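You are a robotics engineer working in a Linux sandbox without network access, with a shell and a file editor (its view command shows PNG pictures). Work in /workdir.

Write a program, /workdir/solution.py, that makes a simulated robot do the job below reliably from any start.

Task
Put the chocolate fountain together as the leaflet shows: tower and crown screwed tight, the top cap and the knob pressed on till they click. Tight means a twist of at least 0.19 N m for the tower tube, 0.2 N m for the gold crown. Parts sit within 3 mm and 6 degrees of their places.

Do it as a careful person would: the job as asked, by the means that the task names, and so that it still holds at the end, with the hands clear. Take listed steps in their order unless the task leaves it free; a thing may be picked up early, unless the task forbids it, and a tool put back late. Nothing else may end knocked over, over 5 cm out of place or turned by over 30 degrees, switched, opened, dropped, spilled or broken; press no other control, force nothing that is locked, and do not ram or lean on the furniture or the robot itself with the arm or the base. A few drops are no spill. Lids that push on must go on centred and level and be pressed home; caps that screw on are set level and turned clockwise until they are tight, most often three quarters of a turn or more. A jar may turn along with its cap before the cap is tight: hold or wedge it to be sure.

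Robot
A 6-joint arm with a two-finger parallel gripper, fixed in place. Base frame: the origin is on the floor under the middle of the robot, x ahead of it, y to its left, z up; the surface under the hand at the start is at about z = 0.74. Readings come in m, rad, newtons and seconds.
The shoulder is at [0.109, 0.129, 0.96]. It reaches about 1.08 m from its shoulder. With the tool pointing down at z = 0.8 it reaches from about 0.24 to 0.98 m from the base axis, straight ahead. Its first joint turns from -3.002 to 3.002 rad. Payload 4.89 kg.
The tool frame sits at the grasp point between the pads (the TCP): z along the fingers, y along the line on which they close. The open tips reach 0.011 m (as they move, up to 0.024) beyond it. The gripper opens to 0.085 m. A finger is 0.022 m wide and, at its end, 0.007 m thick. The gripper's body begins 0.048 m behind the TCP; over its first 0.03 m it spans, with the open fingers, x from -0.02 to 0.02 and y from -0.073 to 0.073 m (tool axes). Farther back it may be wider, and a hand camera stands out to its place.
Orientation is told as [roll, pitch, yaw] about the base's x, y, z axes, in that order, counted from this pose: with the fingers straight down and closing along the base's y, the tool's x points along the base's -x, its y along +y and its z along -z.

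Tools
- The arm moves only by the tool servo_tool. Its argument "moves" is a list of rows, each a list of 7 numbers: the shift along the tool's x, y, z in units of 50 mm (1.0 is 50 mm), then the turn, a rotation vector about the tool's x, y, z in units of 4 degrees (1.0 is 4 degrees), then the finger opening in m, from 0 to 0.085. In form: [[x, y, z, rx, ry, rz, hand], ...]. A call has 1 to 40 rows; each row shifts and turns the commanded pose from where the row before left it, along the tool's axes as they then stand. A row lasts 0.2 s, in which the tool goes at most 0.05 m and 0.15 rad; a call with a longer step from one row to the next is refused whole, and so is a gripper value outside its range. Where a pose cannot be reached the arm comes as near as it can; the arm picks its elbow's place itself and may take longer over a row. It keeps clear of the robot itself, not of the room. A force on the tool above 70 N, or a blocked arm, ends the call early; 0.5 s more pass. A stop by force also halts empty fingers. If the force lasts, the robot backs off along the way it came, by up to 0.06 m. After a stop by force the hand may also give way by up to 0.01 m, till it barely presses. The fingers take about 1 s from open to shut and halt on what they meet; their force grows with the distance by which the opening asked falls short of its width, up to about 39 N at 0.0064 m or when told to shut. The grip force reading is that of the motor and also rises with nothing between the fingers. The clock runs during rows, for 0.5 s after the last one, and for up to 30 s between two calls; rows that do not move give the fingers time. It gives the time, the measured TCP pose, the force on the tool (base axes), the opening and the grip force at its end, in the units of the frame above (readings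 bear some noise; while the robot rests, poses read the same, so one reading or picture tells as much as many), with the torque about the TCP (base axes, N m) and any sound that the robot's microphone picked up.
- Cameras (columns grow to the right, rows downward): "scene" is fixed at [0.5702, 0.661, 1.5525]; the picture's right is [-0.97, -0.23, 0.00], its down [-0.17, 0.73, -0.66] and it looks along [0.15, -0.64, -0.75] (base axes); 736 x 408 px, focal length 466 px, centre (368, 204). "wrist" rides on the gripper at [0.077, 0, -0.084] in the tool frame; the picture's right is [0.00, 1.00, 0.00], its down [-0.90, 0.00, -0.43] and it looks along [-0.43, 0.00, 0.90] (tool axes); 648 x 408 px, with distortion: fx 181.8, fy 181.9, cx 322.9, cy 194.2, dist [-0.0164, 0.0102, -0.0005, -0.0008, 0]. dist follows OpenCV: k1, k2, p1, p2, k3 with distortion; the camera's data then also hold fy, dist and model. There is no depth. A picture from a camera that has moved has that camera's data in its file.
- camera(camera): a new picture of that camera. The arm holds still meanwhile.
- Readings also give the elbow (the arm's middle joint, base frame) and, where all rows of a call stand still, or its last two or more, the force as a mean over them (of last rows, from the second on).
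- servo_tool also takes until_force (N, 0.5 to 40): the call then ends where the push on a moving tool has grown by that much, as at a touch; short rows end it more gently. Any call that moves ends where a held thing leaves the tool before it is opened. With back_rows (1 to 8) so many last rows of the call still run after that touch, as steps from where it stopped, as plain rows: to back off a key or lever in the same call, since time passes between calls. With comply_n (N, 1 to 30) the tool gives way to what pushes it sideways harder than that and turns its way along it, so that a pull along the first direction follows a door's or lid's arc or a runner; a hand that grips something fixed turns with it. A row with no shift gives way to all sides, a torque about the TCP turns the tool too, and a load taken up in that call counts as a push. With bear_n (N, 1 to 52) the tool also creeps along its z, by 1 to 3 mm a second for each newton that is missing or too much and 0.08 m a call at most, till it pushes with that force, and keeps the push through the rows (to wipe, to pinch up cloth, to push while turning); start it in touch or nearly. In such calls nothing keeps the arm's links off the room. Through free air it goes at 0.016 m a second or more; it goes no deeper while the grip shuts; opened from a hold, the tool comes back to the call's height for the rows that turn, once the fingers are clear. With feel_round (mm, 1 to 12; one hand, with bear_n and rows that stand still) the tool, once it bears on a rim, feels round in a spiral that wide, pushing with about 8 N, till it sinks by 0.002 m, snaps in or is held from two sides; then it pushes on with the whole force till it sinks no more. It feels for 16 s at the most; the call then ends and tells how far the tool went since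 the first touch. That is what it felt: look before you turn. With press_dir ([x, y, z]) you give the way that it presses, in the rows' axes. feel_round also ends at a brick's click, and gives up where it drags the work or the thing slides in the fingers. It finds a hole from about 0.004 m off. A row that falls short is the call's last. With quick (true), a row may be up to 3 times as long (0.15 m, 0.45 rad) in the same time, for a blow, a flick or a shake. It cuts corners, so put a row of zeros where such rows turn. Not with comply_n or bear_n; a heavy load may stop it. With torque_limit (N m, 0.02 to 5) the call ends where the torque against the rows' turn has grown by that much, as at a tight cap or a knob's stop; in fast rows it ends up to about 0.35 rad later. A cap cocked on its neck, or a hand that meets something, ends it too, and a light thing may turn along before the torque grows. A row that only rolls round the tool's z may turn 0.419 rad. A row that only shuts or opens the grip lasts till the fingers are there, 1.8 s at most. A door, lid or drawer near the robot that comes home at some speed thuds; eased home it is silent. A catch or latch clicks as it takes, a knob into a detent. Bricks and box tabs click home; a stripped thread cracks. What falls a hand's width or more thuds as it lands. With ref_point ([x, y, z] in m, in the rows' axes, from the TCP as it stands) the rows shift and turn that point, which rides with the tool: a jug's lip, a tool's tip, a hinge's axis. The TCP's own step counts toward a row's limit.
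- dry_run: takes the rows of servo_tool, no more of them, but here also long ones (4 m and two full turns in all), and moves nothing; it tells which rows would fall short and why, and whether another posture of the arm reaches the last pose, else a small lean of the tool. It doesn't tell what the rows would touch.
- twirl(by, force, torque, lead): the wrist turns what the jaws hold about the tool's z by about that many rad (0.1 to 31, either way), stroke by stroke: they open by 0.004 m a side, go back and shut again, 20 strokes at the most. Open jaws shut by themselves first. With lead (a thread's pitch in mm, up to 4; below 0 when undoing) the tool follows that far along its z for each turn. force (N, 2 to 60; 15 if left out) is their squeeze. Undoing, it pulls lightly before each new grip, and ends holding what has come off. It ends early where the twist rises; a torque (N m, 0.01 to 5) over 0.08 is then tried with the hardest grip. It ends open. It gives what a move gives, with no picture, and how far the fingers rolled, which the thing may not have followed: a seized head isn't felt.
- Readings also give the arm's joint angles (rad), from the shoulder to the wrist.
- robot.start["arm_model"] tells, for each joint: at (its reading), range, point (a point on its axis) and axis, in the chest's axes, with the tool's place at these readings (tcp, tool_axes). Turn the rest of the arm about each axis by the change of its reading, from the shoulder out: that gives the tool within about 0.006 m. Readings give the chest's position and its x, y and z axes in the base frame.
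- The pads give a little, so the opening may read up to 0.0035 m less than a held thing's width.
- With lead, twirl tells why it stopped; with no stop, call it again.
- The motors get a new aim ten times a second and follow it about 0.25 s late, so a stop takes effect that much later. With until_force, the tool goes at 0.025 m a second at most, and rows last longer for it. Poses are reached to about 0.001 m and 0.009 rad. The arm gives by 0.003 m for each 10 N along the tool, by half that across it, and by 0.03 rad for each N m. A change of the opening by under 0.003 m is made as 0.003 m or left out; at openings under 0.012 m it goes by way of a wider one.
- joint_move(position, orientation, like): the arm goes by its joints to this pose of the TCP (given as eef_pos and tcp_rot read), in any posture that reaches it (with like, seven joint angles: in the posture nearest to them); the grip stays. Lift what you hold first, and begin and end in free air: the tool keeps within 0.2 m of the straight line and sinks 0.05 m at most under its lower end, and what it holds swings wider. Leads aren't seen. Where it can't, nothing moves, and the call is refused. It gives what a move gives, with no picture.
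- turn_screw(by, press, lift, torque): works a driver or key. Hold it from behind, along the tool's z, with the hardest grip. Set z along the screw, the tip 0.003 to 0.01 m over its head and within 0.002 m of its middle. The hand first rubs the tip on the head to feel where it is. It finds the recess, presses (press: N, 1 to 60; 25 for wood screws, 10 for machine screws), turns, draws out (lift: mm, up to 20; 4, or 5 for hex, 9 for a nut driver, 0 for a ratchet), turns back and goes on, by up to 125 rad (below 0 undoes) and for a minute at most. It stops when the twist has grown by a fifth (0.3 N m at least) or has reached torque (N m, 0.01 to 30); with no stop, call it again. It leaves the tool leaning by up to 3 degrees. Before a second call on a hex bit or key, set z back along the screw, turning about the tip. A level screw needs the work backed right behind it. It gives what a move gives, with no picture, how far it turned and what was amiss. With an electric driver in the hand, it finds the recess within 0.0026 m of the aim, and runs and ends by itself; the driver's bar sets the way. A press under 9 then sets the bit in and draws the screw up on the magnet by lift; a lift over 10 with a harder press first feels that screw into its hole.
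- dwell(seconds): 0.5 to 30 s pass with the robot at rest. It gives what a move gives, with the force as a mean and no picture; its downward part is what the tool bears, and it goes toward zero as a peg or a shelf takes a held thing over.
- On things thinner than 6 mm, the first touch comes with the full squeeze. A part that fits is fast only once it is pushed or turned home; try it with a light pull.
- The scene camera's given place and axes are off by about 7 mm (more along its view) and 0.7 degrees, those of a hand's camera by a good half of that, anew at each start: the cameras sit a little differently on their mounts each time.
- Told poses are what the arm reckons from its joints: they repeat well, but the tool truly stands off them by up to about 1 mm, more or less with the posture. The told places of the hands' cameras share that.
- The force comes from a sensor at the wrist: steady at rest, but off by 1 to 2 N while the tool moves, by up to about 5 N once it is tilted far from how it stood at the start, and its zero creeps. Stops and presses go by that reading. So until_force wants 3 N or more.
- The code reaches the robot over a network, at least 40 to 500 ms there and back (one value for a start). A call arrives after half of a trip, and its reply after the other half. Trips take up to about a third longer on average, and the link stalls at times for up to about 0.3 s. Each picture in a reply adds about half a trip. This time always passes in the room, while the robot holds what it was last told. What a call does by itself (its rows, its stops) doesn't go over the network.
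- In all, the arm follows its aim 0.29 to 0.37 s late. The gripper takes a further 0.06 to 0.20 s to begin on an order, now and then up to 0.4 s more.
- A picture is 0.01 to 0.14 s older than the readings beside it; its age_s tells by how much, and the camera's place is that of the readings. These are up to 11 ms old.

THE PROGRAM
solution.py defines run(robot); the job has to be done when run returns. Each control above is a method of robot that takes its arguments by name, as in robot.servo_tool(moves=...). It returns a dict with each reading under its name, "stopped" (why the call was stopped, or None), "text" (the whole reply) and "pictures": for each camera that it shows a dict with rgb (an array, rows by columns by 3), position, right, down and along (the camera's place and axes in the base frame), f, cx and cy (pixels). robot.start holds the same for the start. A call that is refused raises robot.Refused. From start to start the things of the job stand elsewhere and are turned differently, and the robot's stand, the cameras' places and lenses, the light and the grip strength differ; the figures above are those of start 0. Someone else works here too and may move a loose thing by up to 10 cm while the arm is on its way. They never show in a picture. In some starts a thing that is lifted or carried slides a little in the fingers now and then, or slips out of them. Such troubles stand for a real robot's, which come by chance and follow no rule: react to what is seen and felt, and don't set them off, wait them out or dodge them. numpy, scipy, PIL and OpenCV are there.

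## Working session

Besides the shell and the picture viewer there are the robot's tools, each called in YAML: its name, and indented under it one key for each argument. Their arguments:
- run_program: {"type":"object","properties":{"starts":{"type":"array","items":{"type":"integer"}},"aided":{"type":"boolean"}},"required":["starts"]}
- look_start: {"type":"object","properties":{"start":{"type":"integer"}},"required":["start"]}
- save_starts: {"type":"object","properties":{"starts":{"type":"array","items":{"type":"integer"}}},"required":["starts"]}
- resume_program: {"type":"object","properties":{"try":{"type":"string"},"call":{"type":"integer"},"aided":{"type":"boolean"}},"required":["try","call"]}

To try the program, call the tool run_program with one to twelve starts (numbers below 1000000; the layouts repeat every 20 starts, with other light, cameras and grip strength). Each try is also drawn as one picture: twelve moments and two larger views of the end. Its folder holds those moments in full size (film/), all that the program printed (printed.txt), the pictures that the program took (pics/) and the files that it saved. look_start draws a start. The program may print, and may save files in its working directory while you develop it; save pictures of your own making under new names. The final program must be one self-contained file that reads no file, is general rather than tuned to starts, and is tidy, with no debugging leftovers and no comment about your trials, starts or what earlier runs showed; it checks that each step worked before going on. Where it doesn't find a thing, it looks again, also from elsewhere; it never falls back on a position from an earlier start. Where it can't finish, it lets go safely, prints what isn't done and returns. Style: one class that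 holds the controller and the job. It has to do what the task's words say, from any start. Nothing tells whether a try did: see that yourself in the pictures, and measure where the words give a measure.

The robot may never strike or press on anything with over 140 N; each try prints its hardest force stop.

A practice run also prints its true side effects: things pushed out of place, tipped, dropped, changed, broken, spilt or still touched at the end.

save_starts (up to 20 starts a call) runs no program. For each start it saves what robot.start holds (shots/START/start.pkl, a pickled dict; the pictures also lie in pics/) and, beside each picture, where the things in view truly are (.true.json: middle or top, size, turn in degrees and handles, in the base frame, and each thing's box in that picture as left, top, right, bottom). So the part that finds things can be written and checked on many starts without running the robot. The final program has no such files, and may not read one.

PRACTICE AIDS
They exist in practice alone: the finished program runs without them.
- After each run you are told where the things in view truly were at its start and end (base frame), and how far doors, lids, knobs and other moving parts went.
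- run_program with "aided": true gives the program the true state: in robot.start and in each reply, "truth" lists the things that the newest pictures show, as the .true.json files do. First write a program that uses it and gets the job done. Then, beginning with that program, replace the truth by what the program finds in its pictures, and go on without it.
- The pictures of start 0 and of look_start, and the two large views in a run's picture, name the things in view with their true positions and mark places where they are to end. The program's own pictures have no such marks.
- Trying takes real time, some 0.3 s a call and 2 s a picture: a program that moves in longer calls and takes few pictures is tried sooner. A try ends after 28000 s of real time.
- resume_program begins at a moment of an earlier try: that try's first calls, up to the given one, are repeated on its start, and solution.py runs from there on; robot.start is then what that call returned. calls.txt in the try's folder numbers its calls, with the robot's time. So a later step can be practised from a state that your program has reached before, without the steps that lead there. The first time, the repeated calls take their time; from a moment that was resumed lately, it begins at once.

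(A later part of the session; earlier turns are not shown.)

View /workdir/runs/068_start351/film.png

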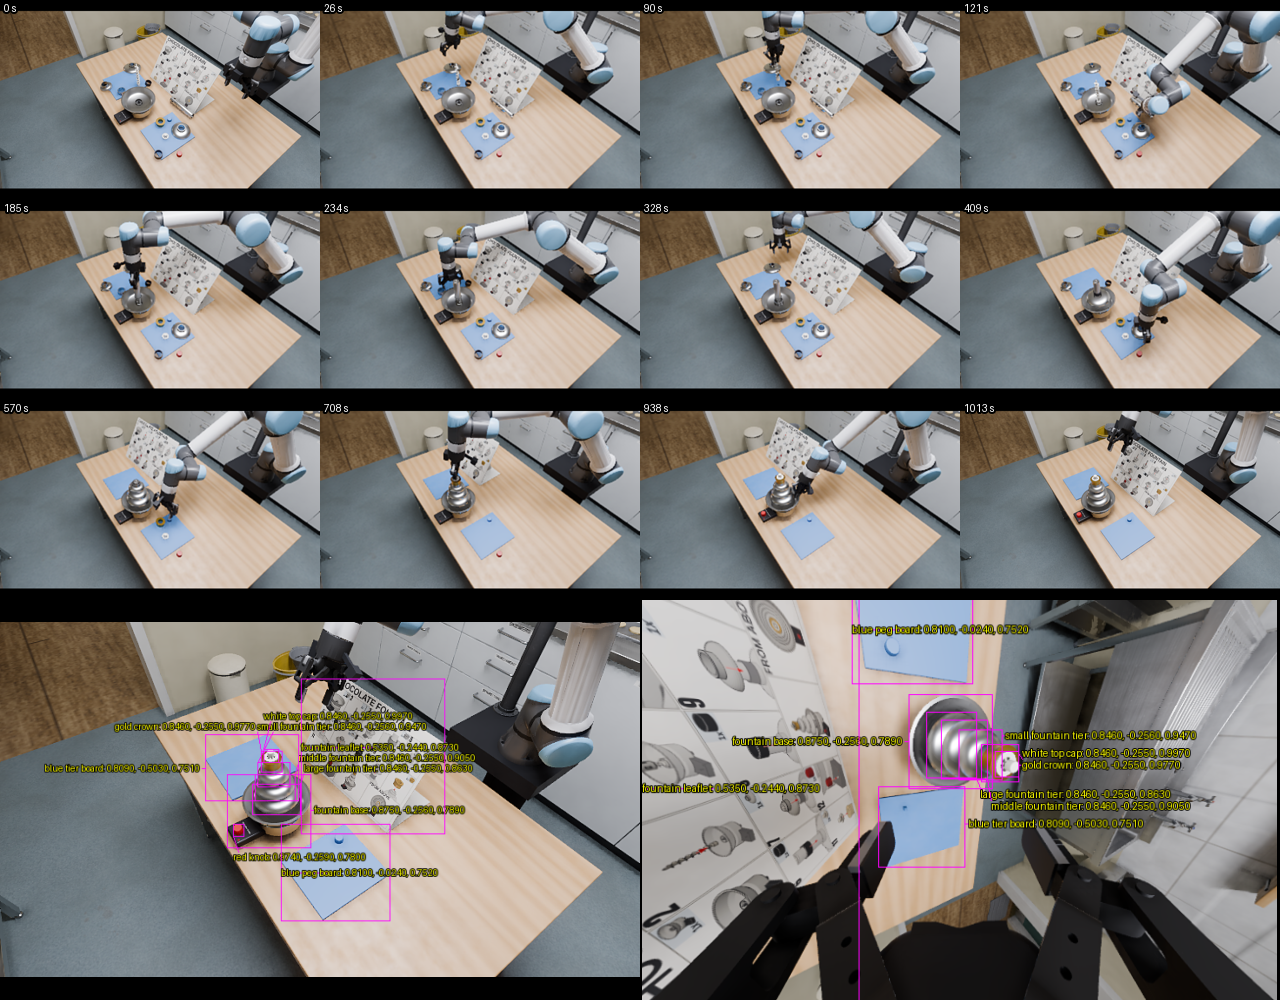

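View /workdir/runs/068_start334/film.png

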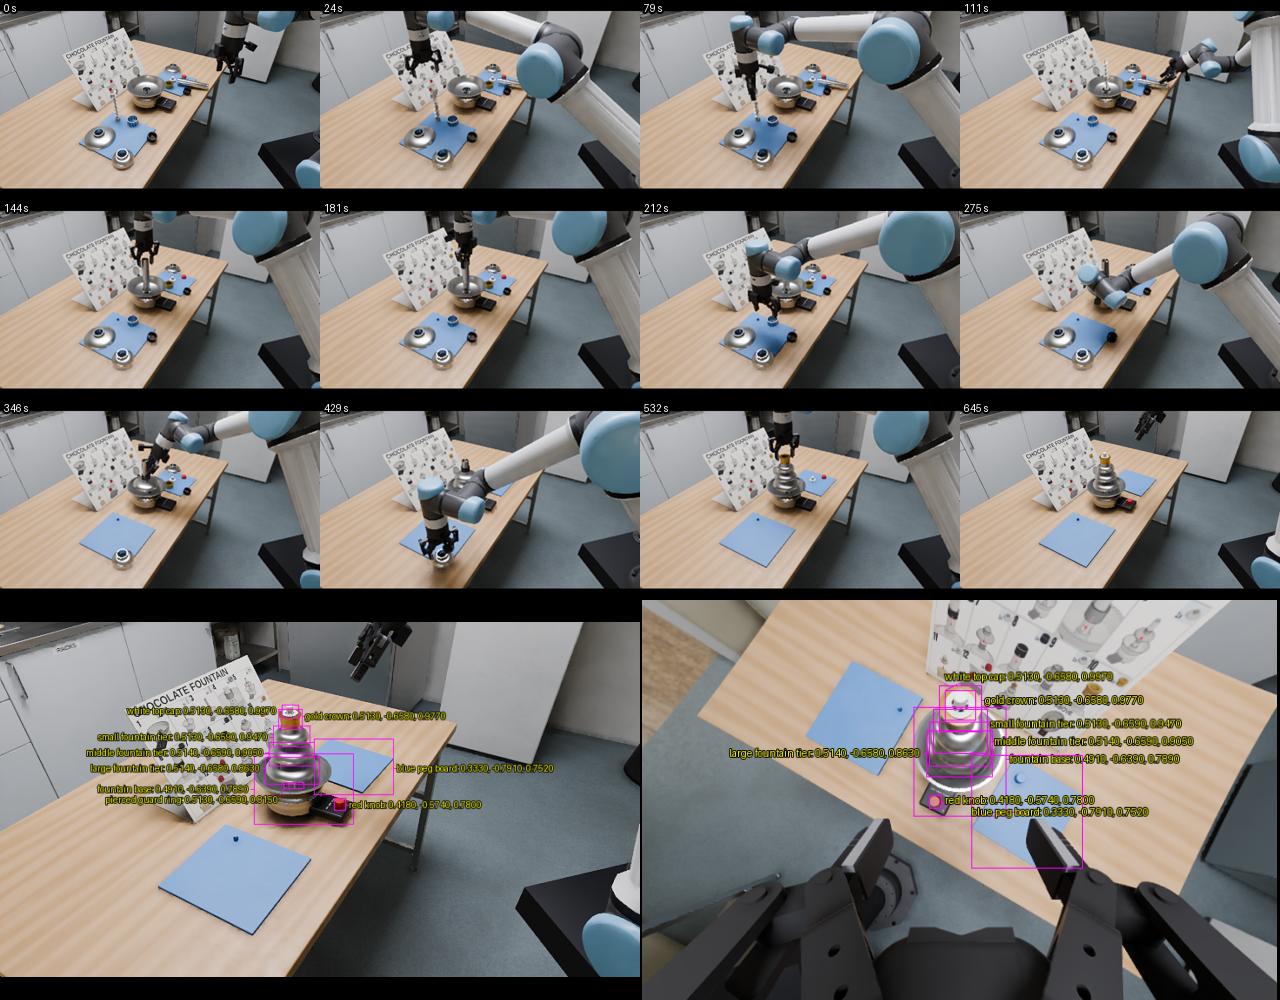

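```bash
cd /workdir && cmp solution.py runs/068_start351/solution.py && echo same; sed -n 1480,1874p solution.py
```

```text
same
    # ------------------------------------------------------------------ making room

    def group(self, name):
        """The names of the things that move with the leaflet or the bowl."""
        return BASE + self.done if name == 'bowl' else [name]

    def displace(self, name, shift):
        """Notes a shift of the leaflet or the bowl."""
        for member in self.group(name):
            self.things[member].pos = self.things[member].pos + shift

    def slides(self, name, shift):
        """Whether the leaflet or the bowl can go along a shift without meeting anything."""
        bodies = [self.things[member] for member in self.group(name)]
        points = np.vstack([surface(body) for body in self.things.values()
                            if not any(body is member for member in bodies)])
        swept = points - np.linspace(0.1, 1, 20)[:, None, None] * shift
        return all(distance(body, swept).min() > min(0.01, distance(body, points).min() - 0.002) for body in bodies)

    def pinch(self, name, shift):
        """The TCP pose at which to take the top edge of the leaflet or the bowl for a shift; None if there is none."""
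        body = self.things[name]
        frames = np.repeat(body.rot @ (SIDES if name == 'bowl' else SIDES[:1]), 2, 0)
        pos = body.pos + frames @ EDGES[name]
        rot = frames @ about('y', 28 * DEG) @ about('z', np.resize([90, -90], len(frames)) * DEG) @ DOWNWARD
        path, gaps = np.array([pos - STANDOFF * rot[..., 2], pos]), 1.0
        for share in (0, 0.5, 1):
            self.displace(name, share * shift)
            gaps = np.minimum(gaps, self.room(path + share * shift, rot, hand_balls(NIP), [name]).min(0))
            self.displace(name, -share * shift)
        cost = self.strain(self.inverse(pos, rot), gaps, 0.015) + np.abs(rot[..., 0] @ unit(shift))
        best = np.where(gaps > 0.003, cost, np.inf).argmin()
        return (pos[best], rot[best]) if gaps[best] > 0.003 else None

    def tow(self, name, goal):
        """Slides the leaflet or the bowl over the table to a place; tells whether it got there.

        The heavy base is inched along, so that the force on its rim stays low.
        """
        measure, leg = (self.follow_base, 0.003) if name == 'bowl' else (self.follow_leaflet, 0.04)
        for tries_left in (3, 2, 1, 0):
            measure()
            shift = (goal - self.things[name].pos) * [1, 1, 0]
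            if np.linalg.norm(shift) < 0.012:
                return True
            pose = tries_left and self.slides(name, shift) and self.pinch(name, shift)
            if not pose or not self.travel(self.inverse(pose[0] - STANDOFF * pose[1][:, 2], pose[1]), NIP):
                break
            if self.move(*pose, until_force=5):
                self.grip(0)
                if 0.0015 < self.width < 0.012:
                    for place in np.linspace(pose[0], pose[0] + shift, 2 + int(np.linalg.norm(shift) / leg))[1:]:
                        if not self.move(place, step=0.005) or np.linalg.norm(self.force) > 35:
                            break
                    self.displace(name, (self.pos - pose[0]) * [1, 1, 0])
            self.grip(NIP)
            self.move(self.pos - STANDOFF * self.rot[:, 2], step=0.02)
        return False

    def helps(self, name, goals):
        """Whether a part could be put on with the leaflet or the bowl at other places."""
        shifts = {other: goal - self.things[other].pos for other, goal in goals.items()}
        possible = True
        for other, shift in shifts.items():
            possible = possible and (shift[2] > 1 or self.slides(other, shift) and self.pinch(other, shift))
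            self.displace(other, shift)
        possible = possible and self.options(name)
        for other, shift in shifts.items():
            self.displace(other, -shift)
        return bool(possible)

    def make_room(self, name):
        """Slides the leaflet aside, or draws the base nearer, if that brings a part and its place within reach."""
        leaflet, toward = self.things['leaflet'], unit((self.shoulder - self.homes['bowl']) * [1, 1, 0])
        asides = [{'leaflet': self.homes['leaflet'] + leaflet.rot @ [x, way * y, 0]}
                  for y in (0, 0.12, 0.22, 0.32) for x in (0, -0.05) for way in (1, -1)]
        for nearer in [{}] + [{'bowl': self.homes['bowl'] + way * toward} for way in (0.04, 0.08, 0.11)]:
            if self.helps(name, {'leaflet': leaflet.pos + 2 * UP, **nearer}):
                for goals in ({**aside, **nearer} for aside in [{}] + asides):
                    if self.helps(name, goals):
                        return all(self.tow(other, goal) for other, goal in goals.items())
        return False

    def put_back(self):
        """Returns the base and the leaflet to where they stood."""
        for name, home in reversed(self.homes.items()):
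            if np.linalg.norm(home - self.things[name].pos) > 0.02 and not self.tow(name, home):
                print(f'The {name} is not back in its place.')

    # ------------------------------------------------------------------ taking and leaving

    def pick_up(self, name):
        """Takes a part that has just been measured. Returns the plan, or None if the part isn't in the hand."""
        def pose():
            turned = self.things[name].rot @ SIDES[plan.side]
            return self.things[name].pos + turned @ plan.hold.pos, turned @ plan.hold.rot

        known = self.things[name]
        if name == 'auger' and np.linalg.norm(known.pos - self.things['auger peg'].pos) < 0.008:
            known.rot = self.things['tier board'].rot.copy()
        for plan in self.plans(name)[:8]:
            pos, rot = pose()
            if self.travel(self.inverse(pos - STANDOFF * rot[:, 2], rot), plan.opening):
                break
            self.mishaps.append((pos, rot))
        else:
            return None
        seen = self.look()
        body = self.fit(known, known.views + [seen], [0.003, 0.003, 0.003, 0.05, 0.05, 1e-4], (2, 1.5, 1.2, 1.2))
        if self.score(body, [seen]) < 0.3 * known.score:
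            self.mishaps.append((pos, rot))
            return None
        known.pos, known.rot = body.pos, known.rot if name == 'auger' and known.rot[2, 2] > 0.9999 else body.rot
        pos, rot = pose()
        self.move(pos - 0.025 * rot[:, 2], rot)
        if self.move(pos, rot, until_force=5):
            self.settle(pos, rot)
            self.grip(0)
            if abs(self.width - plan.hold.width + 0.0015) < (0.01 if plan.parks else 0.005):
                self.held = thing(known.kind, -plan.hold.pos @ plan.hold.rot, (SIDES[plan.side] @ plan.hold.rot).T)
                del self.things[name]
                if self.move(self.pos + plan.lift, step=0.02, until_force=15):
                    return plan
                self.things[name] = known
                self.move(pos, until_force=7)
            self.held = None
            self.grip(plan.opening)
        self.mishaps.append((pos, rot))
        self.move(pos - STANDOFF * rot[:, 2], step=0.02)
        return None

    def in_hand(self):
        """The held part in the base frame."""
        return thing(self.held.kind, self.pos + self.rot @ self.held.pos, self.rot @ self.held.rot)

    def measure_held(self, seen):
        """Finds how the part sits between the fingers, and returns the score of that pose."""
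        known, reaches = self.in_hand(), (2.5, 2, 1.5, 1.2)
        long = known.kind in PEGS
        kept = self.fit(known, [seen], [0.001, 0.0003, 0.001, 0.01 if long else 0.004, 0.04, 0.004], reaches, self.rot)
        angles = np.arange(-24, 25, 1.5 if long else 4) * DEG
        slips = np.array(list(product(np.arange(-9, 10, 1.5) * MM, np.arange(-8, 41 if long else 23, 2) * MM, angles)))
        ways = np.cross(known.rot[:, 2], self.rot[:, 1]), -known.rot[:, 2]
        pinch, twist = self.pos + 0.01 * self.rot[:, 2], turn(slips[:, 2:] * self.rot[:, 1])
        pos, rot = pinch + twist @ (known.pos - pinch) + slips[:, :2] @ ways, twist @ known.rot
        chances = np.exp(-np.square(slips / [0.02, 0.06 if long else 0.04, 30 * DEG]).sum(1))
        straight = max(np.flatnonzero(~slips[:, ::2].any(1)),
                       key=lambda k: self.score(thing(known.kind, pos[k], rot[k]), [seen]) * chances[k])
        body, bar = kept, 1.15 * kept.score
        for k in (straight, (self.sweep(known.kind, [seen], pos, rot, 0.7) * chances).argmax()):
            spread = [0.003, 0.0003, 0.003, 0.01, 0.04 if k == straight else 0.1, 0.004]
            slid = self.fit(thing(known.kind, pos[k], rot[k]), [seen], spread, reaches, self.rot)
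            if slid.score * chances[k] > bar:
                body, bar = slid, slid.score * chances[k]
        self.held = thing(body.kind, (body.pos - self.pos) @ self.rot, self.rot.T @ body.rot)
        return body.score

    def let_go(self, name=None):
        """Opens the fingers and draws back; a held part is noted where it is left."""
        if self.held:
            self.things[name], self.held = self.in_hand(), None
        self.grip(self.width + 0.011)
        self.move(self.pos - STANDOFF * self.rot[:, 2], step=0.02)

    def park(self, name, plan):
        """Sets the held part down on the table."""
        if not plan.parks:
            del plan.hold.options
            plan = self.destination(name, plan, self.rests(name))
        if plan and self.travel(plan.above):
            self.measure_held(self.look())
            body = self.in_hand()
            if body.rot[2, 2] > 0.9:
                self.move(self.pos, upright(body.rot) @ self.held.rot.T)
        self.set_down(name)

    def set_down(self, name):
        """Lowers the held part till it touches and leaves it there."""
        self.move(self.pos + (self.table - self.pos[2]) * UP, step=0.02, until_force=5)
        self.let_go(name)

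    def lose(self, name):
        """Notes that a part has slipped out, and where it is likely to be."""
        print(f'The {name} slipped out of the fingers.')
        body, self.held = self.in_hand(), None
        self.things[name] = body
        if self.threaded(name):
            body.pos = self.seat(name)
        else:
            landing = body.rot if name in PEGS else upright(body.rot)
            pos, rot = self.resting(body.kind, middle(body)[None], landing[None])
            self.things[name] = thing(body.kind, pos[0], rot[0])
        self.opening = OPEN if self.gaps(self.joints, hand_balls(OPEN), [name]) > 0.005 else 0.0
        self.send(np.zeros((5, 6)))
        if self.width > self.opening + 0.006:
            self.let_go()

    # ------------------------------------------------------------------ putting on

    def lower(self, name, fall):
        """Feels the held part down onto its place; tells whether it went on."""
        spec, level = PARTS[name], upright(self.in_hand().rot)
        if name == 'auger':
            off = heading(self.things['control box'].rot.T @ level)
            level = about('z', -((off + np.pi / 4) % (np.pi / 2) - np.pi / 4)) @ level
        rot = level @ self.held.rot.T
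        goal = self.seat(name) + fall * UP - rot @ self.held.pos
        self.settle(np.append(goal[:2], self.pos[2]), rot)
        touches = []
        for poke in POKES:
            if poke.any():
                self.move(self.pos + 0.003 * UP, rot)
                self.move(np.append(goal[:2] + poke, self.pos[2]), rot)
            beyond = np.append(goal[:2] + poke, goal[2] - (0 if fall else 0.005))
            for force in (7, 12):
                through = self.move(beyond, rot, step=0.02, until_force=force)
                short = self.pos[2] - goal[2]
                if through or short < 0.003:
                    return True
                if name == 'auger' and short < (0.0135 if len(touches) < 6 else 0.02):
                    return self.key(goal[2])
                if short + fall > spec.caught:
                    break
            else:
                return True
            touches.append(short)
            if 0.006 < touches[0] - short < 0.03:       # the part is sliding up between the fingers
                break
        return False

    def key(self, height):
        """Twists the auger in its socket until it sinks onto the drive, and the TCP to that height."""
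        foot, rot, sunk = self.in_hand().pos, self.rot, max(height + 0.003, self.pos[2] - 0.008)
        arm = self.pos - foot
        for angle in np.append(np.arange(7, 50, 7), -np.arange(7, 50, 7)) * DEG:
            pos, axes = foot + about('z', angle) @ arm, about('z', angle) @ rot
            if self.room(pos + 0.002 * UP, axes, hand_balls(self.width)) > 0.002:
                self.move(self.pos + (pos[2] + 0.0015 - self.pos[2]) * UP)
                self.move(pos + 0.0015 * UP, axes)
                self.move(np.append(pos[:2], height - 0.003), axes, step=0.02, until_force=7)
                if self.pos[2] < sunk:
                    return True
        return False

    def press(self):
        """Pushes down till something clicks; tells whether it did."""
        for force in (15, 25, 35):
            self.move(self.pos - 0.012 * UP, step=0.002, until_force=force)
            if self.clicked:
                return True
            self.move(self.pos + 0.003 * UP)
        return self.clicked

    def put_on(self, name, plan):
        """Carries the held part to its place and leaves it there; tells whether that worked."""
        for attempt in range(2):
            if not self.travel(plan.above):
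                break
            seen = self.look()
            if self.measure_held(seen) < 0.8 * PARTS[name].sure and name not in self.regripped:
                self.regripped.add(name)
                break
            if attempt or not self.base_stands(seen):
                self.follow_base()
                del plan.hold.options
                plan = self.destination(name, plan) or plan
                if not self.travel(plan.above):
                    break
            hover, self.clicked = self.pos[2], False
            if self.lower(name, plan.fall) and (name not in PRESSED or self.press()):
                self.let_go(name)
                body = self.things[name]
                body.pos, body.rot = np.append(self.seat(name)[:2], body.pos[2] - plan.fall), upright(body.rot)
                return True
            self.move(self.pos + 0.003 * UP)
            self.move(np.append(self.pos[:2], hover + 0.02), step=0.02, until_force=15)
            if self.pos[2] < hover - 0.003:
                self.let_go(name)
                return False
        self.park(name, plan)
        return False

    def tighten(self, zero):
        """Turns the gripped part on in small steps while it resists; tells whether it came tight."""
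        twists = []
        while self.joints[5] < 2.95 and len(twists) < 20:
            self.send(np.array([[0, 0, 0, 0, 0, 0.035]]))
            twists.append(self.torque[2] - zero)
            if twists[-1] > TIGHT or len(twists) > 3 and min(twists[-4:]) > 0.85 * TIGHT:
                return True
            if len(twists) > 5 and twists[-1] < 0.08:
                break
        return False

    def screw(self, name):
        """Turns a part clockwise from above; tells whether it came tight."""
        body, (radius, low, _) = self.things[name], PARTS[name].grips[0]
        pos = body.pos + (low + finger_tip(2 * radius)) * UP
        q = self.inverse(pos + STANDOFF * UP, DOWNWARD)
        q[5] = -2.9
        if not self.allowed(q) or not self.travel(q, 2 * radius + 0.016):
            raise Unfinished(f'the {name} is out of reach')
        rot, tight = self.forward(q).rot, False
        self.move(pos, rot, until_force=5)
        for _ in range(6):
            self.settle(pos, rot)
            self.send(np.zeros((2, 6)))
            zero = self.torque[2]
            self.grip(0)
            if abs(self.width - 2 * radius) > 0.006:
                break
            while self.joints[5] < 2.6 and not tight:
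                count = min(int((2.8 - self.joints[5]) / 0.14), 14)
                rows = np.tile([0, 0, PITCH * 0.14 / (2 * np.pi), 0, 0, 0.14], (count, 1))
                free = self.send(rows, torque_limit=0.1) and self.torque[2] - zero < 0.1
                tight = not free and self.tighten(zero)
            body.pos[2] += self.pos[2] - pos[2]
            pos[2] = self.pos[2]
            if tight:
                break
            self.grip(2 * radius + 0.012)
            self.send(np.tile([0, 0, 0, 0, 0, (-2.9 - self.joints[5]) / 16], (16, 1)))
        self.let_go()
        return tight

    def confirm(self, name):
        """Looks from the side whether a part is on, and as low as it should be; notes where it seems to be."""
        kind, goal, views = PARTS[name].kind, self.seat(name) - SINK.get(name, 0) * UP, []
        rises = np.arange(-0.002, PARTS[name].mouth - PARTS[name].seat + 0.01, 0.001)
        spins = SIDES[::4] if name == 'auger' else SIDES[:1]
        for _ in range(2):
            seen = self.peer(goal + SHAPES[kind].middle, 0.19, views, skip=PARTS, slant=50 * DEG)
            if not seen:
                break
            views.append(seen)
            scores = np.array([max(self.score(thing(kind, goal + rise * UP, spin), [seen]) for spin in spins)
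                               for rise in rises])
            low, higher = scores[:6].max(), scores[6:].max()
            high = higher > (1.1 * low if name == 'auger' else 1.3 * low + 0.1)
            self.things[name].pos = goal + high * rises[scores.argmax()] * UP
            if low > 0.18 and not high:
                return True
        return not views

    def assemble(self, name):
        """Puts one part on, trying again where something goes wrong."""
        self.mishaps = []
        for _ in range(8):
            try:
                self.slack = 0.0
                if name == 'knob':
                    self.find_pin()
                self.locate(name)
                low = self.things[name].pos[2] < self.seat(name)[2] + 0.003
                on = low and self.threaded(name) and name not in PRESSED
                if not on:
                    plan = self.pick_up(name)
                    if plan and plan.parks:
                        self.park(name, plan)
                    elif plan:
                        on = self.put_on(name, plan)
                if on and (name not in SCREWED or self.screw(name)) and self.confirm(name):
                    self.done.append(name)
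                    return
            except Slipped:
                self.lose(name)
        raise Unfinished(f'the {name} would not go on')

    def withdraw(self):
        """Leaves what is still in the hand, puts back what was slid aside and takes the hand clear."""
        self.slack, self.bumps = 0.0, 0
        if self.held:
            with suppress(Slipped):
                self.set_down(self.held.kind)
            self.held = None
        with suppress(Unfinished):
            self.put_back()
        if self.done:
            self.peer(self.seat('large tier'), 0.38, skip=self.things)

    def work(self):
        """The whole job. Whatever stops it, the robot lets go, draws back and tells what is missing."""
        try:
            self.survey()
            for name in PARTS:
                self.assemble(name)
        except Exception as reason:
            missing = ', '.join(name for name in PARTS if name not in self.done)
            print(f'Stopped: {reason}. Not put on: {missing}.')
        with suppress(Unfinished, self.robot.Refused):
            self.withdraw()


def run(robot):
    Fountain(robot).work()
```

```bash
cd /workdir && grep -n "#" solution.py | sed -n 1,200p | cut -c1-160; grep -n "open(\|imwrite\|pickle\|np.load\|np.save\|import " solution.py; python3 -m pyflakes solution.py 2>&1 | head
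```

```text
20:# The job
22:WORK_AREA = (0.26, 0.5)     # half sizes of the rectangle round the base that is searched first
23:RIM = 0.098                 # height of the bowl
24:KNOB_OFFSET = 0.128         # from the tower's axis to the knob's
25:PITCH = 0.003               # of both threads
26:LEAD = 0.021                # of the auger's flight
27:TIGHT = 0.27                # N m, safely above what is asked for either thread
28:STANDOFF = 0.05             # length of the straight way in and out at a grasp
29:SKIM = 0.018                # the knob's way runs along the table's edge, so it is lifted no more than this
30:HOVER = 0.014               # gap under a part that waits over its place
32:# The robot
34:NIP = 0.022                 # opening with which the fingers go round a thin edge
42:# How far a fit may shift and turn a thing, along and about x, y and z
46:# Cell size and margin of the tables of distances
50:# How many poses are worked on at once
226:# In the leaflet's order
245:# How much lower than its seat a part ends once it is screwed or pressed home
247:# The board that has a long part's peg, and the peg's place on it
249:# Where the things that can be slid aside are pinched
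251:ODD_TILTS = np.arange(0, 181, 22.5) * DEG    # for a part that leans on something
350:        self.mount = np.zeros(6)        # how far the hand camera is off its told place and axes
351:        self.balance = np.ones(3)       # gains that take out its colour cast
353:        self.floor = TABLE + 0.19       # the robot keeps above this until it knows what stands on the table
355:        self.homes = {}                 # where the base and the leaflet stood at first
357:        self.mishaps = []               # TCP poses at which the present part could not be taken
358:        self.regripped = set()          # parts that were set down again because they sat oddly in the hand
359:        self.slack = 0.0                # margin that is given up where nothing else works
360:        self.held = None                # the held part, in the tool frame
362:        self.bumps = 0                  # how often the robot has been stopped by something that it did not expect
365:    # ------------------------------------------------------------------ arm model
453:    # ------------------------------------------------------------------ motion
595:    # ------------------------------------------------------------------ pictures
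839:    # ------------------------------------------------------------------ finding the base and the leaflet
1059:    # ------------------------------------------------------------------ finding the parts
1289:    # ------------------------------------------------------------------ choosing a grasp
1480:    # ------------------------------------------------------------------ making room
1569:    # ------------------------------------------------------------------ taking and leaving
1677:    # ------------------------------------------------------------------ putting on
1706:            if 0.006 < touches[0] - short < 0.03:       # the part is sliding up between the fingers
7:from contextlib import suppress
8:from itertools import product
9:from types import SimpleNamespace as Record
11:import cv2
12:import numpy as np
13:from scipy.spatial.transform import Rotation, Slerp
python3.13: No module named pyflakes
```

```bash
cd /workdir && grep -n "SKIM" solution.py; grep -n "SKIM" dev/fountain_v8.py dev/fountain_v9.py | head; echo; for p in $(ls runs | cut -d_ -f1 | sort -u | tail -22); do n=$(ls -d runs/${p}_* | wc -l); s=$(cat runs/${p}_*/printed.txt 2>/dev/null | grep -c "slipped out"); k=$(cat runs/${p}_*/printed.txt 2>/dev/null | grep -c "knob slipped out"); sk=$(grep -l SKIM runs/${p}_*/solution.py 2>/dev/null | wc -l); echo "$p runs=$n slips=$s knob=$k skimInFile=$sk"; done; cat dev/kway.py | head -40; cat dev/kdrop.py | head -40
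```

```text
29:SKIM = 0.018                # the knob's way runs along the table's edge, so it is lifted no more than this
1353:        return ways[best] * (SKIM if name == 'knob' and not best else STANDOFF)
dev/fountain_v9.py:29:SKIM = 0.018                # the knob's way runs along the table's edge, so it is lifted no more than this
dev/fountain_v9.py:1359:        return ways[best] * (SKIM if name == 'knob' and not best else STANDOFF)

047 runs=12 slips=0 knob=0 skimInFile=0
048 runs=1 slips=0 knob=0 skimInFile=0
049 runs=12 slips=0 knob=0 skimInFile=0
050 runs=12 slips=4 knob=1 skimInFile=0
051 runs=12 slips=2 knob=1 skimInFile=0
052 runs=1 slips=0 knob=0 skimInFile=0
053 runs=12 slips=6 knob=0 skimInFile=0
054 runs=12 slips=4 knob=1 skimInFile=0
055 runs=1 slips=0 knob=0 skimInFile=0
056 runs=1 slips=0 knob=0 skimInFile=0
057 runs=1 slips=0 knob=0 skimInFile=0
058 runs=1 slips=0 knob=0 skimInFile=0
059 runs=1 slips=0 knob=0 skimInFile=0
060 runs=1 slips=0 knob=0 skimInFile=0
061 runs=12 slips=2 knob=0 skimInFile=12
062 runs=8 slips=6 knob=0 skimInFile=8
063 runs=1 slips=0 knob=0 skimInFile=0
064 runs=1 slips=0 knob=0 skimInFile=0
065 runs=1 slips=0 knob=0 skimInFile=0
066 runs=3 slips=1 knob=0 skimInFile=0
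067 runs=3 slips=2 knob=0 skimInFile=0
068 runs=12 slips=5 knob=0 skimInFile=12
import sys,glob,pickle; sys.path.insert(0,'/workdir/dev')
from off import *
import time
kind=sys.argv[1]
for d in sorted(sum((glob.glob('/workdir/runs/'+p+'*') for p in sys.argv[2:]),[])):
    Ds=[pickle.load(open(f,'rb')) for f in sorted(glob.glob(d+'/v*.pkl'))]
    ks=[k for k,D in enumerate(Ds) if D['tag']=='carry '+kind and Ds[k-1]['tag']=='pick '+kind]
    if not ks: continue
    A,B=Ds[ks[-1]-1],Ds[ks[-1]]
    F=Fountain(Fake(0)); F.things={k:thing(*b) for k,b in B['things'].items()}; F.table=F.floor=B['table']; F.done=B['done']; F.held=thing(*B['held']); F.width=B['width']
    start=F.inverse(A['pos']+0.05*A['rot'][:,2]+0.018*UP,A['rot']); goal=B['joints']; F.joints=start
    t=time.time(); p=F.route(start,goal,F.moving_balls()); t=time.time()-t
    if p is None: print(d[-8:],'NONE'); continue
    f=F.forward(p); c=((f.pos+f.rot@middle(F.held))-F.things['bowl'].pos)@F.things['control box'].rot*1e3
    s=np.linalg.norm(np.diff(c,axis=0),axis=1)
    print(d[-8:],'from',c[0].round(),'top %.0f len %.0f high(>110) %.0f'%(c[:,2].max(),s.sum(),s[c[1:,2]>110].sum()),'meanz %.0f umin %.0f'%((s*c[1:,2]).sum()/s.sum(),c[:,0].min()),'ends',(F.gaps(np.array([start,goal]),F.moving_balls())*1e3).round(),'%.1fs'%t)
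from harness import *
import fountain, fountain_v8
class KD(Dev):
    cut=None; homing=False
    def send(s,rows,**o):
        if s.cut is None or not s.held or len(rows)<3: return super().send(rows,**o)
        k=int(s.cut*len(rows)); s.cut=None
        op=np.zeros(len(rows)); op[k:]=min(s.width+0.012,OPEN); rows=rows[:k+3]; op=op[:k+3]
        s.read(s.robot.servo_tool(moves=np.c_[rows[:,:3]/0.05,rows[:,3:]/(4*DEG),op].tolist())); raise Slipped
    def rests(s,name,as_it_lies=False):
        if not s.homing: return super().rests(name,as_it_lies)
        pos,rot=s.resting('knob',s.origin[None],SIDES[::3])
        return Record(pos=pos,rot=rot,costs=np.zeros(len(pos)))
def trial(robot,f,old,cuts):
    F=KD(robot); F.restore(f)
    if old: KD.carries=fountain_v8.Fountain.carries; fountain.SKIM=0.05
    rel=lambda p:((np.array(p)-F.things['bowl'].pos)@F.things['control box'].rot*1e3).round()
    F.locate('knob'); F.origin=middle(F.things['knob'])
    for cut in cuts:
        F.mishaps=[]; F.slack=0
        plan=F.pick_up('knob')
        if not plan: F.locate('knob'); continue
        F.cut=cut
        try: F.travel(plan.above)
        except Slipped:
            at=rel(middle(F.in_hand())); Fountain.lose(F,'knob'); robot.dwell(seconds=2)
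            T=[t for c in ('scene','wrist') for t in robot.camera(camera=c).get('truth',[]) if t['name']=='red knob']
            print('cut',cut,at,'->',sorted({'%s t%d'%(rel(t['centre']),t['tilt']) for t in T}))
            if T and T[0]['centre'][2]<0.5: return
        F.locate('knob')
        for _ in range(4):
            plan=F.pick_up('knob')
            if plan:
                F.homing=not plan.parks; F.park('knob',plan); F.homing=False
            F.locate('knob')
            if np.linalg.norm(middle(F.things['knob'])-F.origin)<0.02: break
```

```bash
cd /workdir && sed -n 453,594p solution.py; sed -n 1289,1479p solution.py
```

```text
    # ------------------------------------------------------------------ motion

    def read(self, reply):
        """Takes the readings from a reply."""
        self.reply = reply
        self.pos = np.array(reply['eef_pos'], float)
        self.rot = Rotation.from_euler('xyz', reply['tcp_rot']).as_matrix() @ DOWNWARD
        self.joints = np.delete(np.array(reply['joint angles'], float), 2)
        self.width = float(reply['gripper_width'])
        self.force = np.array(reply['contact_force'], float)
        self.torque = np.array(reply['torque'], float)
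        for line in reply.get('text', '').splitlines():
            if line.startswith('heard:'):
                self.clicked = ('snap' in line or 'click' in line or self.clicked) and 'pop' not in line

    def send(self, rows, **options):
        """Runs rows (shift, turn) at the present opening; tells whether all of them ran."""
        moves = np.c_[rows[:, :3] / 0.05, rows[:, 3:] / (4 * DEG), np.full(len(rows), self.opening)].tolist()
        self.read(self.robot.servo_tool(moves=moves, **options))
        stopped = self.reply['stopped'] or ''
        if self.held and (self.width < 0.006 or 'left the tool' in stopped):
            raise Slipped
        if 'passed its limit' in stopped or 'blocked' in stopped:
            self.bumps += 1
            if self.bumps > 3:
                raise Unfinished('the arm keeps meeting something unseen')
        return not stopped

    def follow(self, pos, rot, step=0.045, swing=0.14, **options):
        """Leads the TCP from where it is through the given poses, easing in and out."""
        pos = np.vstack([self.pos, pos])
        rot = Rotation.from_matrix(np.vstack([self.rot[None], np.reshape(rot, (-1, 3, 3))]))
        shifts, turns = np.linalg.norm(np.diff(pos, axis=0), axis=1), (rot[:-1].inv() * rot[1:]).magnitude()
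        marks = np.append(0, np.cumsum(np.maximum(shifts / step, turns / swing) + 1e-6))
        count = int(np.ceil(marks[-1] + (1 if marks[-1] > 0.5 else 0)))
        shares = np.ones(count)
        shares[[0, -1]] = 0.5
        stops = np.minimum(np.append(0, np.cumsum(shares)) / shares.sum(), 1) * marks[-1]
        places = np.stack([np.interp(stops, marks, c) for c in pos.T], 1)
        axes = Slerp(marks, rot)(stops)
        rows = np.c_[axes[:-1].inv().apply(np.diff(places, axis=0)), (axes[:-1].inv() * axes[1:]).as_rotvec()]
        return all(self.send(rows[i:i + 40], **options) for i in range(0, len(rows), 40))

    def move(self, pos, rot=None, **options):
        """A straight move; tells whether it ran to its end."""
        return self.follow([pos], [self.rot if rot is None else rot], **options)

    def settle(self, pos, rot):
        """Trims the pose until it is the wanted one."""
        for _ in range(3):
            if np.linalg.norm(pos - self.pos) < 0.0005 and Rotation.from_matrix(self.rot.T @ rot).magnitude() < 0.006:
                break
            self.move(pos, rot)

    def detours(self, start, goal):
        """Chains of postures from start to goal: those over the top, the shortest first, and some wilder ones."""
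        def raised(q):
            pose = self.forward(q)
            straight = self.inverse(pose.pos + np.outer([0.04, 0.1, 0.18], UP), np.tile(pose.rot, (3, 1, 1)))
            swung = [q + size * np.array(way) for size in (0.08, 0.18, 0.32, 0.5)
                     for way in ((0, -1, 0, -1, 0, 0), (0, -1.5, 0.65, -0.85, 0, 0))]
            return [q, *straight[self.allowed(straight)], *swung]

        chains = [[start, a, b, goal] for a, b in product(raised(start), raised(goal))]
        chains += [[start, via, via, goal] for share in (0.3, 0.5, 0.7)
                   for via in raised(start + share * (goal - start))]
        chains = np.array(chains)
        lengths = np.linalg.norm(np.diff(self.forward(chains).pos, axis=1), axis=2).sum(1)
        lengths += 0.05 * np.abs(np.diff(chains, axis=1)).sum((1, 2))
        spread = np.outer([0, 1, 1, 0], [0.15, 0.1, 0.15, 0.3, 0.3, 0.5])
        return chains[np.argsort(lengths)], chains + spread * np.random.default_rng(0).normal(size=chains.shape)

    def carries(self, start, goal):
        """Chains of postures that keep a held part low and go round the bowl, or up beside it to the tower."""
        if not self.held or self.held.kind in PEGS:
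            return []
        ends, axis, offset = self.forward([start, goal]), self.things['bowl'].pos, middle(self.held)
        first, last = ends.pos + ends.rot @ offset - axis
        begin, end = complex(*first[:2]), complex(*last[:2])
        beside, vias, chains = SHAPES['bowl'].radius + self.held.shape.radius + 0.02, [], []
        if min(abs(begin), abs(end)) > 0.02:
            shares = np.arange(1, 10) / 10
            line, arc = begin + (end - begin) * shares, begin * (end / begin) ** shares
            choices = product((0, 0.01, 0.025, 0.05, 0.08), (0, 0.01, 0.02, 0.05, 0.1), (0, 0.04))
            for rise, out, bow in sorted(choices, key=lambda choice: np.dot(choice, (2, 1, 1))):
                track = arc if bow else line
                spots = np.exp(1j * np.angle(track)) * np.maximum(beside + out, np.abs(track))
                heights = np.maximum(first[2] + rise, last[2] * ramp(np.abs(track - end), 0.17, 0.07))
                vias.append(np.c_[spots.real, spots.imag, heights])
        elif abs(begin) > beside:
            for rise, out, swing in product((0.02, 0.05, 0.09), (0, 0.03), (0, 0.5, -0.5)):
                spot = about('z', swing) @ unit(first * [1, 1, 0]) * (beside + out)
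                vias.append(spot + np.outer([first[2] + rise, last[2] + 0.025], UP))
        for via in vias:
            rot = self.forward(np.linspace(start, goal, len(via) + 2)[1:-1]).rot
            chains.append(np.vstack([start, self.inverse(axis + via - rot @ offset, rot), goal]))
        return [chain for chain in chains if np.isfinite(chain).all()]

    def route(self, start, goal, balls):
        """Postures that lead from start to goal clear of everything, or None."""
        plain, wild = self.detours(start, goal)
        ends = self.gaps(np.array([start, goal]), balls)
        for margin, growth, chains in ((0.012, 0.1, self.carries(start, goal)), (0.03, 0.15, plain),
                                       (0.012, 0.1, plain), (0.008, 0.04, [*plain, *wild])):
            for chain in chains:
                legs = [np.linspace(a, b, 1 + int(np.ceil(np.abs(b - a) @ [50, 45, 35, 16, 16, 8])))[1:]
                        for a, b in zip(chain, chain[1:])]
                path = np.vstack([start] + legs)
                if len(path) < 2 or not self.allowed(chain[1:] if self.allowed(start) else chain[2:]).all():
                    continue
                way = np.linalg.norm(self.forward(path).pos[:, None] - self.forward(path[[0, -1]]).pos, axis=2)
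                needed = np.minimum(margin, (ends - 0.002 + growth * way).min(1))
                if (self.gaps(path[::4], balls) >= needed[::4]).all() and (self.gaps(path, balls) >= needed).all():
                    return path
        return None

    def travel(self, goal, opening=None):
        """Goes to a posture round all that is in the way; tells whether it got there.

        Empty fingers take the given opening, on the way if there is room for that.
        """
        balls = self.moving_balls()
        if opening is not None and self.gaps(self.joints, hand_balls(opening)) > 0.005:
            self.opening = opening
            balls = np.vstack([balls, hand_balls(opening)]) if self.gaps(goal, balls) > 0.01 else hand_balls(opening)
        if np.abs(goal - self.joints).max() > 0.01:
            path = self.route(self.joints, goal, balls)
            if path is None:
                return False
            poses = self.forward(path[1:])
            arrived = self.follow(poses.pos, poses.rot, step=0.03 if self.held else 0.045)
            if not arrived or np.linalg.norm(self.pos - poses.pos[-1]) > 0.01:
                return False
        if opening is not None and abs(self.width - opening) > 0.003:
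            self.grip(opening)
        return True

    def grip(self, opening):
        """Opens or shuts the fingers and waits for them."""
        self.opening = float(np.clip(opening, 0, OPEN))
        self.send(np.zeros((1, 6)))

    # ------------------------------------------------------------------ choosing a grasp

    def seat(self, name):
        """Where a part's foot is to be put."""
        box = self.things['control box']
        return self.things['bowl'].pos + box.rot @ [-KNOB_OFFSET if name == 'knob' else 0, 0, PARTS[name].seat]

    def threaded(self, name):
        """Whether a part stands on its place or over it."""
        body = self.things[name]
        return np.linalg.norm((body.pos - self.seat(name))[:2]) < 0.005 and body.rot[2, 2] > 0.95

    def holds(self, name, awkward):
        """The tool's poses in a part's frame at which the pads pinch it, and what each costs."""
        spec = PARTS[name]
        body, long = thing(spec.kind, np.zeros(3)), spec.kind in PEGS
        for radius, low, price in spec.grips:
            balls = hand_balls(2 * radius + 0.002)
            for lean, shift in product(np.arange(-20, 21) * 7.5 * DEG, (0, 1, -1)):
                rot, corner = DOWNWARD @ about('y', lean), HALF_PAD * (abs(np.sin(lean)) + abs(np.cos(lean)))
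                shallow = shift * lean > (44 if long else 74) * DEG
                cost = price + (0.6 if shallow else abs(shift)) + (abs(lean) > 110 * DEG)
                pad = np.array([shift * (corner - 0.006), 0, low + corner])
                pos = pad - rot[:, 2] * (finger_tip(2 * radius) - HALF_PAD)
                if (cost < 1 or awkward) and (distance(body, pos + balls[:, :3] @ rot.T) - balls[:, 3]).min() > -MM:
                    cost += {'auger': 8, 'tube': 0.3}.get(name, 1.5) * lean ** 2
                    yield Record(pos=pos, rot=rot, lean=lean, width=2 * radius, cost=cost)

    def pinches(self, name):
        """Like holds, but level ones round a short part as it lies; they serve to draw it out of a tight spot."""
        body = self.things[name]
        points, centre, axis = surface(body), middle(body), body.rot[:, 2]
        for yaw, lean, shift in product(np.arange(0, 360, 15) * DEG, np.arange(-60, 61, 10) * DEG, (0, 0.007)):
            rot = about('z', np.arctan2(axis[1], axis[0]) + yaw) @ DOWNWARD @ about('y', lean)
            across, skew = (points - centre) @ rot[:, 1], abs(np.sin(2 * yaw)) * np.hypot(*axis[:2])
            width, corner = round(np.ptp(across), 3), HALF_PAD * (abs(np.sin(lean)) + abs(np.cos(lean)))
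            if skew < 0.55 and width < 0.058:
                pad = centre + (across.min() + width / 2) * rot[:, 1] - shift * unit(rot[:, 2] * [1, 1, 0])
                pad[2] = max(pad[2], points[:, 2].min() + corner + 0.004)
                pos = pad - rot[:, 2] * (finger_tip(width) - HALF_PAD)
                yield Record(pos=(pos - body.pos) @ body.rot, rot=body.rot.T @ rot, lean=lean, width=width,
                             cost=3 * skew + 100 * shift + lean ** 2)

    @staticmethod
    def strain(q, gaps, wanted):
        """A cost for postures that are near the arm's limits or near other things."""
        excess = [(0.7 - q[..., 2]) / 0.4, (np.abs(q[..., 5]) - 2.6) / 0.3,
                  (np.abs(q[..., 4] - np.pi / 2) - 0.7) / 0.3, 1.7 * (1 - gaps / wanted)]
        return np.square(np.maximum(excess, 0)).sum(0)

    def way_out(self, name):
        """The shift that takes a part off where it lies without pushing anything."""
        body, spec = self.things[name], PARTS[name]
        if self.threaded(name):
            return (self.table + spec.mouth + HOVER - body.pos[2]) * UP
        ways = np.array([UP] + sum((around(np.sin(a * DEG), np.cos(a * DEG), 12) for a in (25, 45, 65)), []))
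        steps, points = np.array([0.1, 0.2, 0.4, 0.7, 1]) * STANDOFF, surface(body)
        cost = 0.002 * angle_between(ways, UP)
        for other, obstacle in self.things.items():
            if other not in (name, name + ' peg'):
                wanted = np.minimum(distance(obstacle, points).min() + 0.2 * steps, 0.1 * steps)
                later = distance(obstacle, points + ways[:, None, None] * steps[:, None, None]).min(2)
                cost += np.maximum(wanted - later, 0).max(1)
        best = cost.argmin() if body.rot[2, 2] < 0.95 or name not in PEGS else 0
        return ways[best] * (SKIM if name == 'knob' and not best else STANDOFF)

    def picks(self, name, holds, sides):
        """All ways to take hold of a part from the given sides and lift it."""
        body, skip, lift, found = self.things[name], [name, name + ' peg'], self.way_out(name), []
        turned = body.rot @ sides
        for width in sorted({hold.width for hold in holds}):
            some = [hold for hold in holds if hold.width == width]
            pos = np.concatenate([body.pos + turned @ hold.pos for hold in some])
            rot = np.concatenate([turned @ hold.rot for hold in some])
            left, least = np.arange(len(pos)), np.ones(len(pos))
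            for share in (0, 0.5, 1):
                gaps = self.room(pos[left] + share * lift, rot[left], hand_balls(width), skip)
                least[left] = np.minimum(least[left], gaps + 0.002)
                left = left[least[left] > 0.003]
            pos, rot, q = pos[left], rot[left], self.inverse(pos[left], rot[left])
            way_in = pos - np.array([0, 0.3, 0.6, 1])[:, None, None] * STANDOFF * rot[..., 2]
            openings, costs = width + np.array([0.026, 0.016, 0.009]), []
            for opening, price in zip(openings, (0, 0.4, 1.2)):
                gaps = np.minimum(least[left], self.room(way_in, rot, hand_balls(opening), skip).min(0))
                costs.append(np.where(gaps > 0.002, price + self.strain(q, gaps, 0.01), np.inf))
            costs += 0.1 * np.abs(q - self.joints).sum(1)
            for place, axes in self.mishaps:
                alike = np.abs(rot[..., 1] @ axes[:, 1]) ** 8 * np.maximum(rot[..., 2] @ axes[:, 2], 0) ** 8
                costs += 4 * alike * np.exp(-np.square((pos - place) / 0.02).sum(1))
            for k, posture, cost in zip(left, q, costs.T):
                hold, side = some[k // len(sides)], k % len(sides)
                if np.isfinite(cost.min()):
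                    found.append(Record(hold=hold, side=side, posture=posture, opening=openings[cost.argmin()],
                                        lift=lift, cost=cost.min() + hold.cost))
        return sorted(found, key=lambda pick: pick.cost)

    def placings(self, name, hold):
        """For each side from which a part held that way can be put on: the posture above, the fall and the cost."""
        spec, frame = PARTS[name], self.things['control box'].rot
        rises, balls = np.linspace(spec.mouth + HOVER - spec.seat, 0, 14), hand_balls(hold.width + 0.008)
        pos, rot = self.seat(name) + frame @ SIDES @ hold.pos, frame @ SIDES @ hold.rot
        path = pos + rises[:, None, None] * UP
        gaps = np.minimum.accumulate(self.room(path, rot, balls, [name]), 0)
        needed = 0.0015 if hold.width < 0.045 and name != 'tube' else 0.004
        lowest = np.maximum((gaps > needed).sum(0) - 1, 0)
        falls, q = rises[lowest], self.inverse(path[0], rot)
        retreat = self.room(path[lowest, np.arange(len(SIDES))] - STANDOFF * rot[..., 2], rot, balls, [name])
        cost = self.strain(q, np.minimum(gaps[0], retreat), 0.012)
        cost += np.square(falls / 0.055) + (name == 'tube') * falls / 0.008
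        longest = np.clip(spec.mouth - spec.seat - 0.03, 0, 0.12 if self.slack and name in RINGS else 0.06)
        return q, falls, np.where((gaps[0] > needed) & (retreat > needed) & (falls <= longest), cost, np.inf)

    def rests(self, name, as_it_lies=False):
        """Poses at free spots of the table in which a part may be set down, and what each costs."""
        spec, box = PARTS[name], self.things['control box']
        form, places = SHAPES[spec.kind], self.grid(box.pos, (0.12, 0.42), 0.015, box.rot)
        heights = self.ground(places[:, None] + np.array(around(form.radius + 0.005, 0)), BOARDS)
        places = np.c_[places[:, :2], heights.max(1)][np.ptp(heights, axis=1) < 0.002]
        obstacles = [body for other, body in self.things.items() if other != name and other not in BOARDS]
        room = np.min([distance(body, places + height * UP) for body in obstacles for height in (0.01, 0.08)], 0)
        merit, spots = np.minimum(room, 0.1) - 0.1 * np.linalg.norm(places - self.shoulder, axis=1), []
        for _ in range(6):
            spots.append(places[merit.argmax()])
            merit[np.linalg.norm(places - spots[-1], axis=1) < 0.06] = -1
        tipped = [] if 'tier' in name else [(50, 1), (120, 15)] if name == 'cap' else [(90, 4)]
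        tilts = [(np.eye(3), 0)] + [(about('y', way * tilt * DEG), cost) for tilt, cost in tipped for way in (1, -1)]
        tilts = [(self.things[name].rot, 0)] if as_it_lies else tilts
        turns = np.concatenate([SIDES[::3] @ tilt for tilt, _ in tilts])
        costs = np.tile(np.repeat([cost for _, cost in tilts], len(SIDES[::3])), len(spots))
        pos, rot = self.resting(spec.kind, np.array(spots), turns)
        points = pos[:, None] + form.skin @ rot.transpose(0, 2, 1)
        clear = np.min([distance(body, points).min(1) for body in obstacles], 0) > 0.015
        return Record(pos=pos[clear], rot=rot[clear], costs=costs[clear])

    def parkings(self, name, hold, rests):
        """For each of the rests: the posture above it with a part held that way, no fall, and the cost."""
        pos, rot = rests.pos + rests.rot @ hold.pos, rests.rot @ hold.rot
        path = np.array([pos + STANDOFF * UP, pos, pos - STANDOFF * rot[..., 2]])
        gaps, q = self.room(path, rot, hand_balls(hold.width + 0.011), [name]).min(0), self.inverse(path[0], rot)
        return q, np.zeros(len(q)), np.where(gaps > 0.002, rests.costs + self.strain(q, gaps, 0.012), np.inf)

    def destination(self, name, pick, rests=None):
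        """The best way to put a part on, or down on one of the rests, after that pick; None if there is none."""
        hold = pick.hold
        if not hasattr(hold, 'options'):
            hold.options = self.parkings(name, hold, rests) if rests else self.placings(name, hold)
        postures, falls, costs = hold.options
        costs = costs + 0.1 * np.nan_to_num(np.abs(postures - pick.posture).sum(1))
        if name == 'auger' and not rests:
            costs[(np.arange(len(SIDES)) - pick.side) % (len(SIDES) // 4) > 0] = np.inf
        if not np.isfinite(costs).any():
            return None
        best = costs.argmin()
        return Record(**dict(vars(pick), cost=pick.cost + costs[best], above=postures[best], fall=falls[best],
                             parks=bool(rests)))

    def options(self, name, awkward=False, parks=False, draws=False):
        """Ways to pick a part up and put it on, the cheapest first.

        With parks they set it down elsewhere instead, and with draws as well they don't turn it over meanwhile.
        """
        holds, sides = list(self.holds(name, awkward)), SIDES
        if parks and not any(np.isfinite(self.placings(name, hold)[2]).any() for hold in holds):
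            return []
        if draws:
            holds, sides = list(self.pinches(name)), SIDES[:1]
        rests, found = self.rests(name, draws) if parks else None, []
        for pick in self.picks(name, holds, sides):
            if len(found) > 20 and pick.cost > min(plan.cost for plan in found):
                break
            found += filter(None, [self.destination(name, pick, rests)])
        return sorted(found, key=lambda plan: plan.cost)

    def escapes(self, name):
        """Ways to draw a short part into the open if it lies close by the base or the leaflet."""
        gap = min(distance(self.things[other], surface(self.things[name])).min() for other in BASE + ['leaflet'])
        return self.options(name, True, parks=True, draws=True) if gap < 0.035 and name not in PEGS else []

    def plans(self, name):
        """The easiest ways to handle a part: at once, by way of the table, after making room, or with less margin."""
        for slack in (0, 0.004, 0.008):
            self.slack = slack
            found = self.escapes(name) if len(self.mishaps) > 2 else []
            found = found or self.options(name) or self.options(name, awkward=True)
            found = found or self.options(name, True, parks=True) or self.escapes(name)
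            if not found and not slack and self.make_room(name):
                found = self.options(name, awkward=True) or self.options(name, True, parks=True) or self.escapes(name)
            if found:
                return found
        raise Unfinished(f'the {name} is out of reach')
```

```bash
cd /workdir && grep -l "knob slipped out" runs/*/printed.txt; ls -d runs/05[5-9]* runs/060*; for d in runs/05[5-9]* runs/060*; do echo == $d; grep -i "cut\|slip" $d/printed.txt | head -8; done
```

```text
runs/050_start213/printed.txt
runs/051_start225/printed.txt
runs/054_start310/printed.txt
runs/055_start310
runs/056_start240
runs/057_start240
runs/058_start240
runs/059_start240
runs/060_start240
== runs/055_start310
== runs/056_start240
cut 0.05 [-122. -299.   53.] -> ['[ -96. -354.    8.] t0']
cut 0.15 [-147. -249.   52.] -> ['[-121. -359.   12.] t90']
cut 0.25 [-124. -235.   41.] -> ['[-170. -330.   12.] t90']
cut 0.35 [-152. -191.   31.] -> ['[-135. -200.    8.] t180']
== runs/057_start240
cut 0.35 [-168. -159.   52.] -> ['[-150. -233.    8.] t0']
cut 0.05 [-125. -297.   52.] -> ['[ -90. -342.    8.] t0']
cut 0.15 [-101. -227.   38.] -> ['[ -92. -304.   16.] t0']
cut 0.25 [-159. -213.   39.] -> ['[-184. -299.    8.] t180']
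cut 0.45 [-114.  -89.   55.] -> ['[-154.  -78.    8.] t180']
cut 0.1 [ -96. -197.   39.] -> ['[ -99. -197.   16.] t0']
cut 0.2 [-101. -236.   52.] -> ['[ -93. -316.   16.] t0']
cut 0.3 [-107. -174.   40.] -> ['[ -99. -250.   16.] t0']
== runs/058_start240
== runs/059_start240
== runs/060_start240
```

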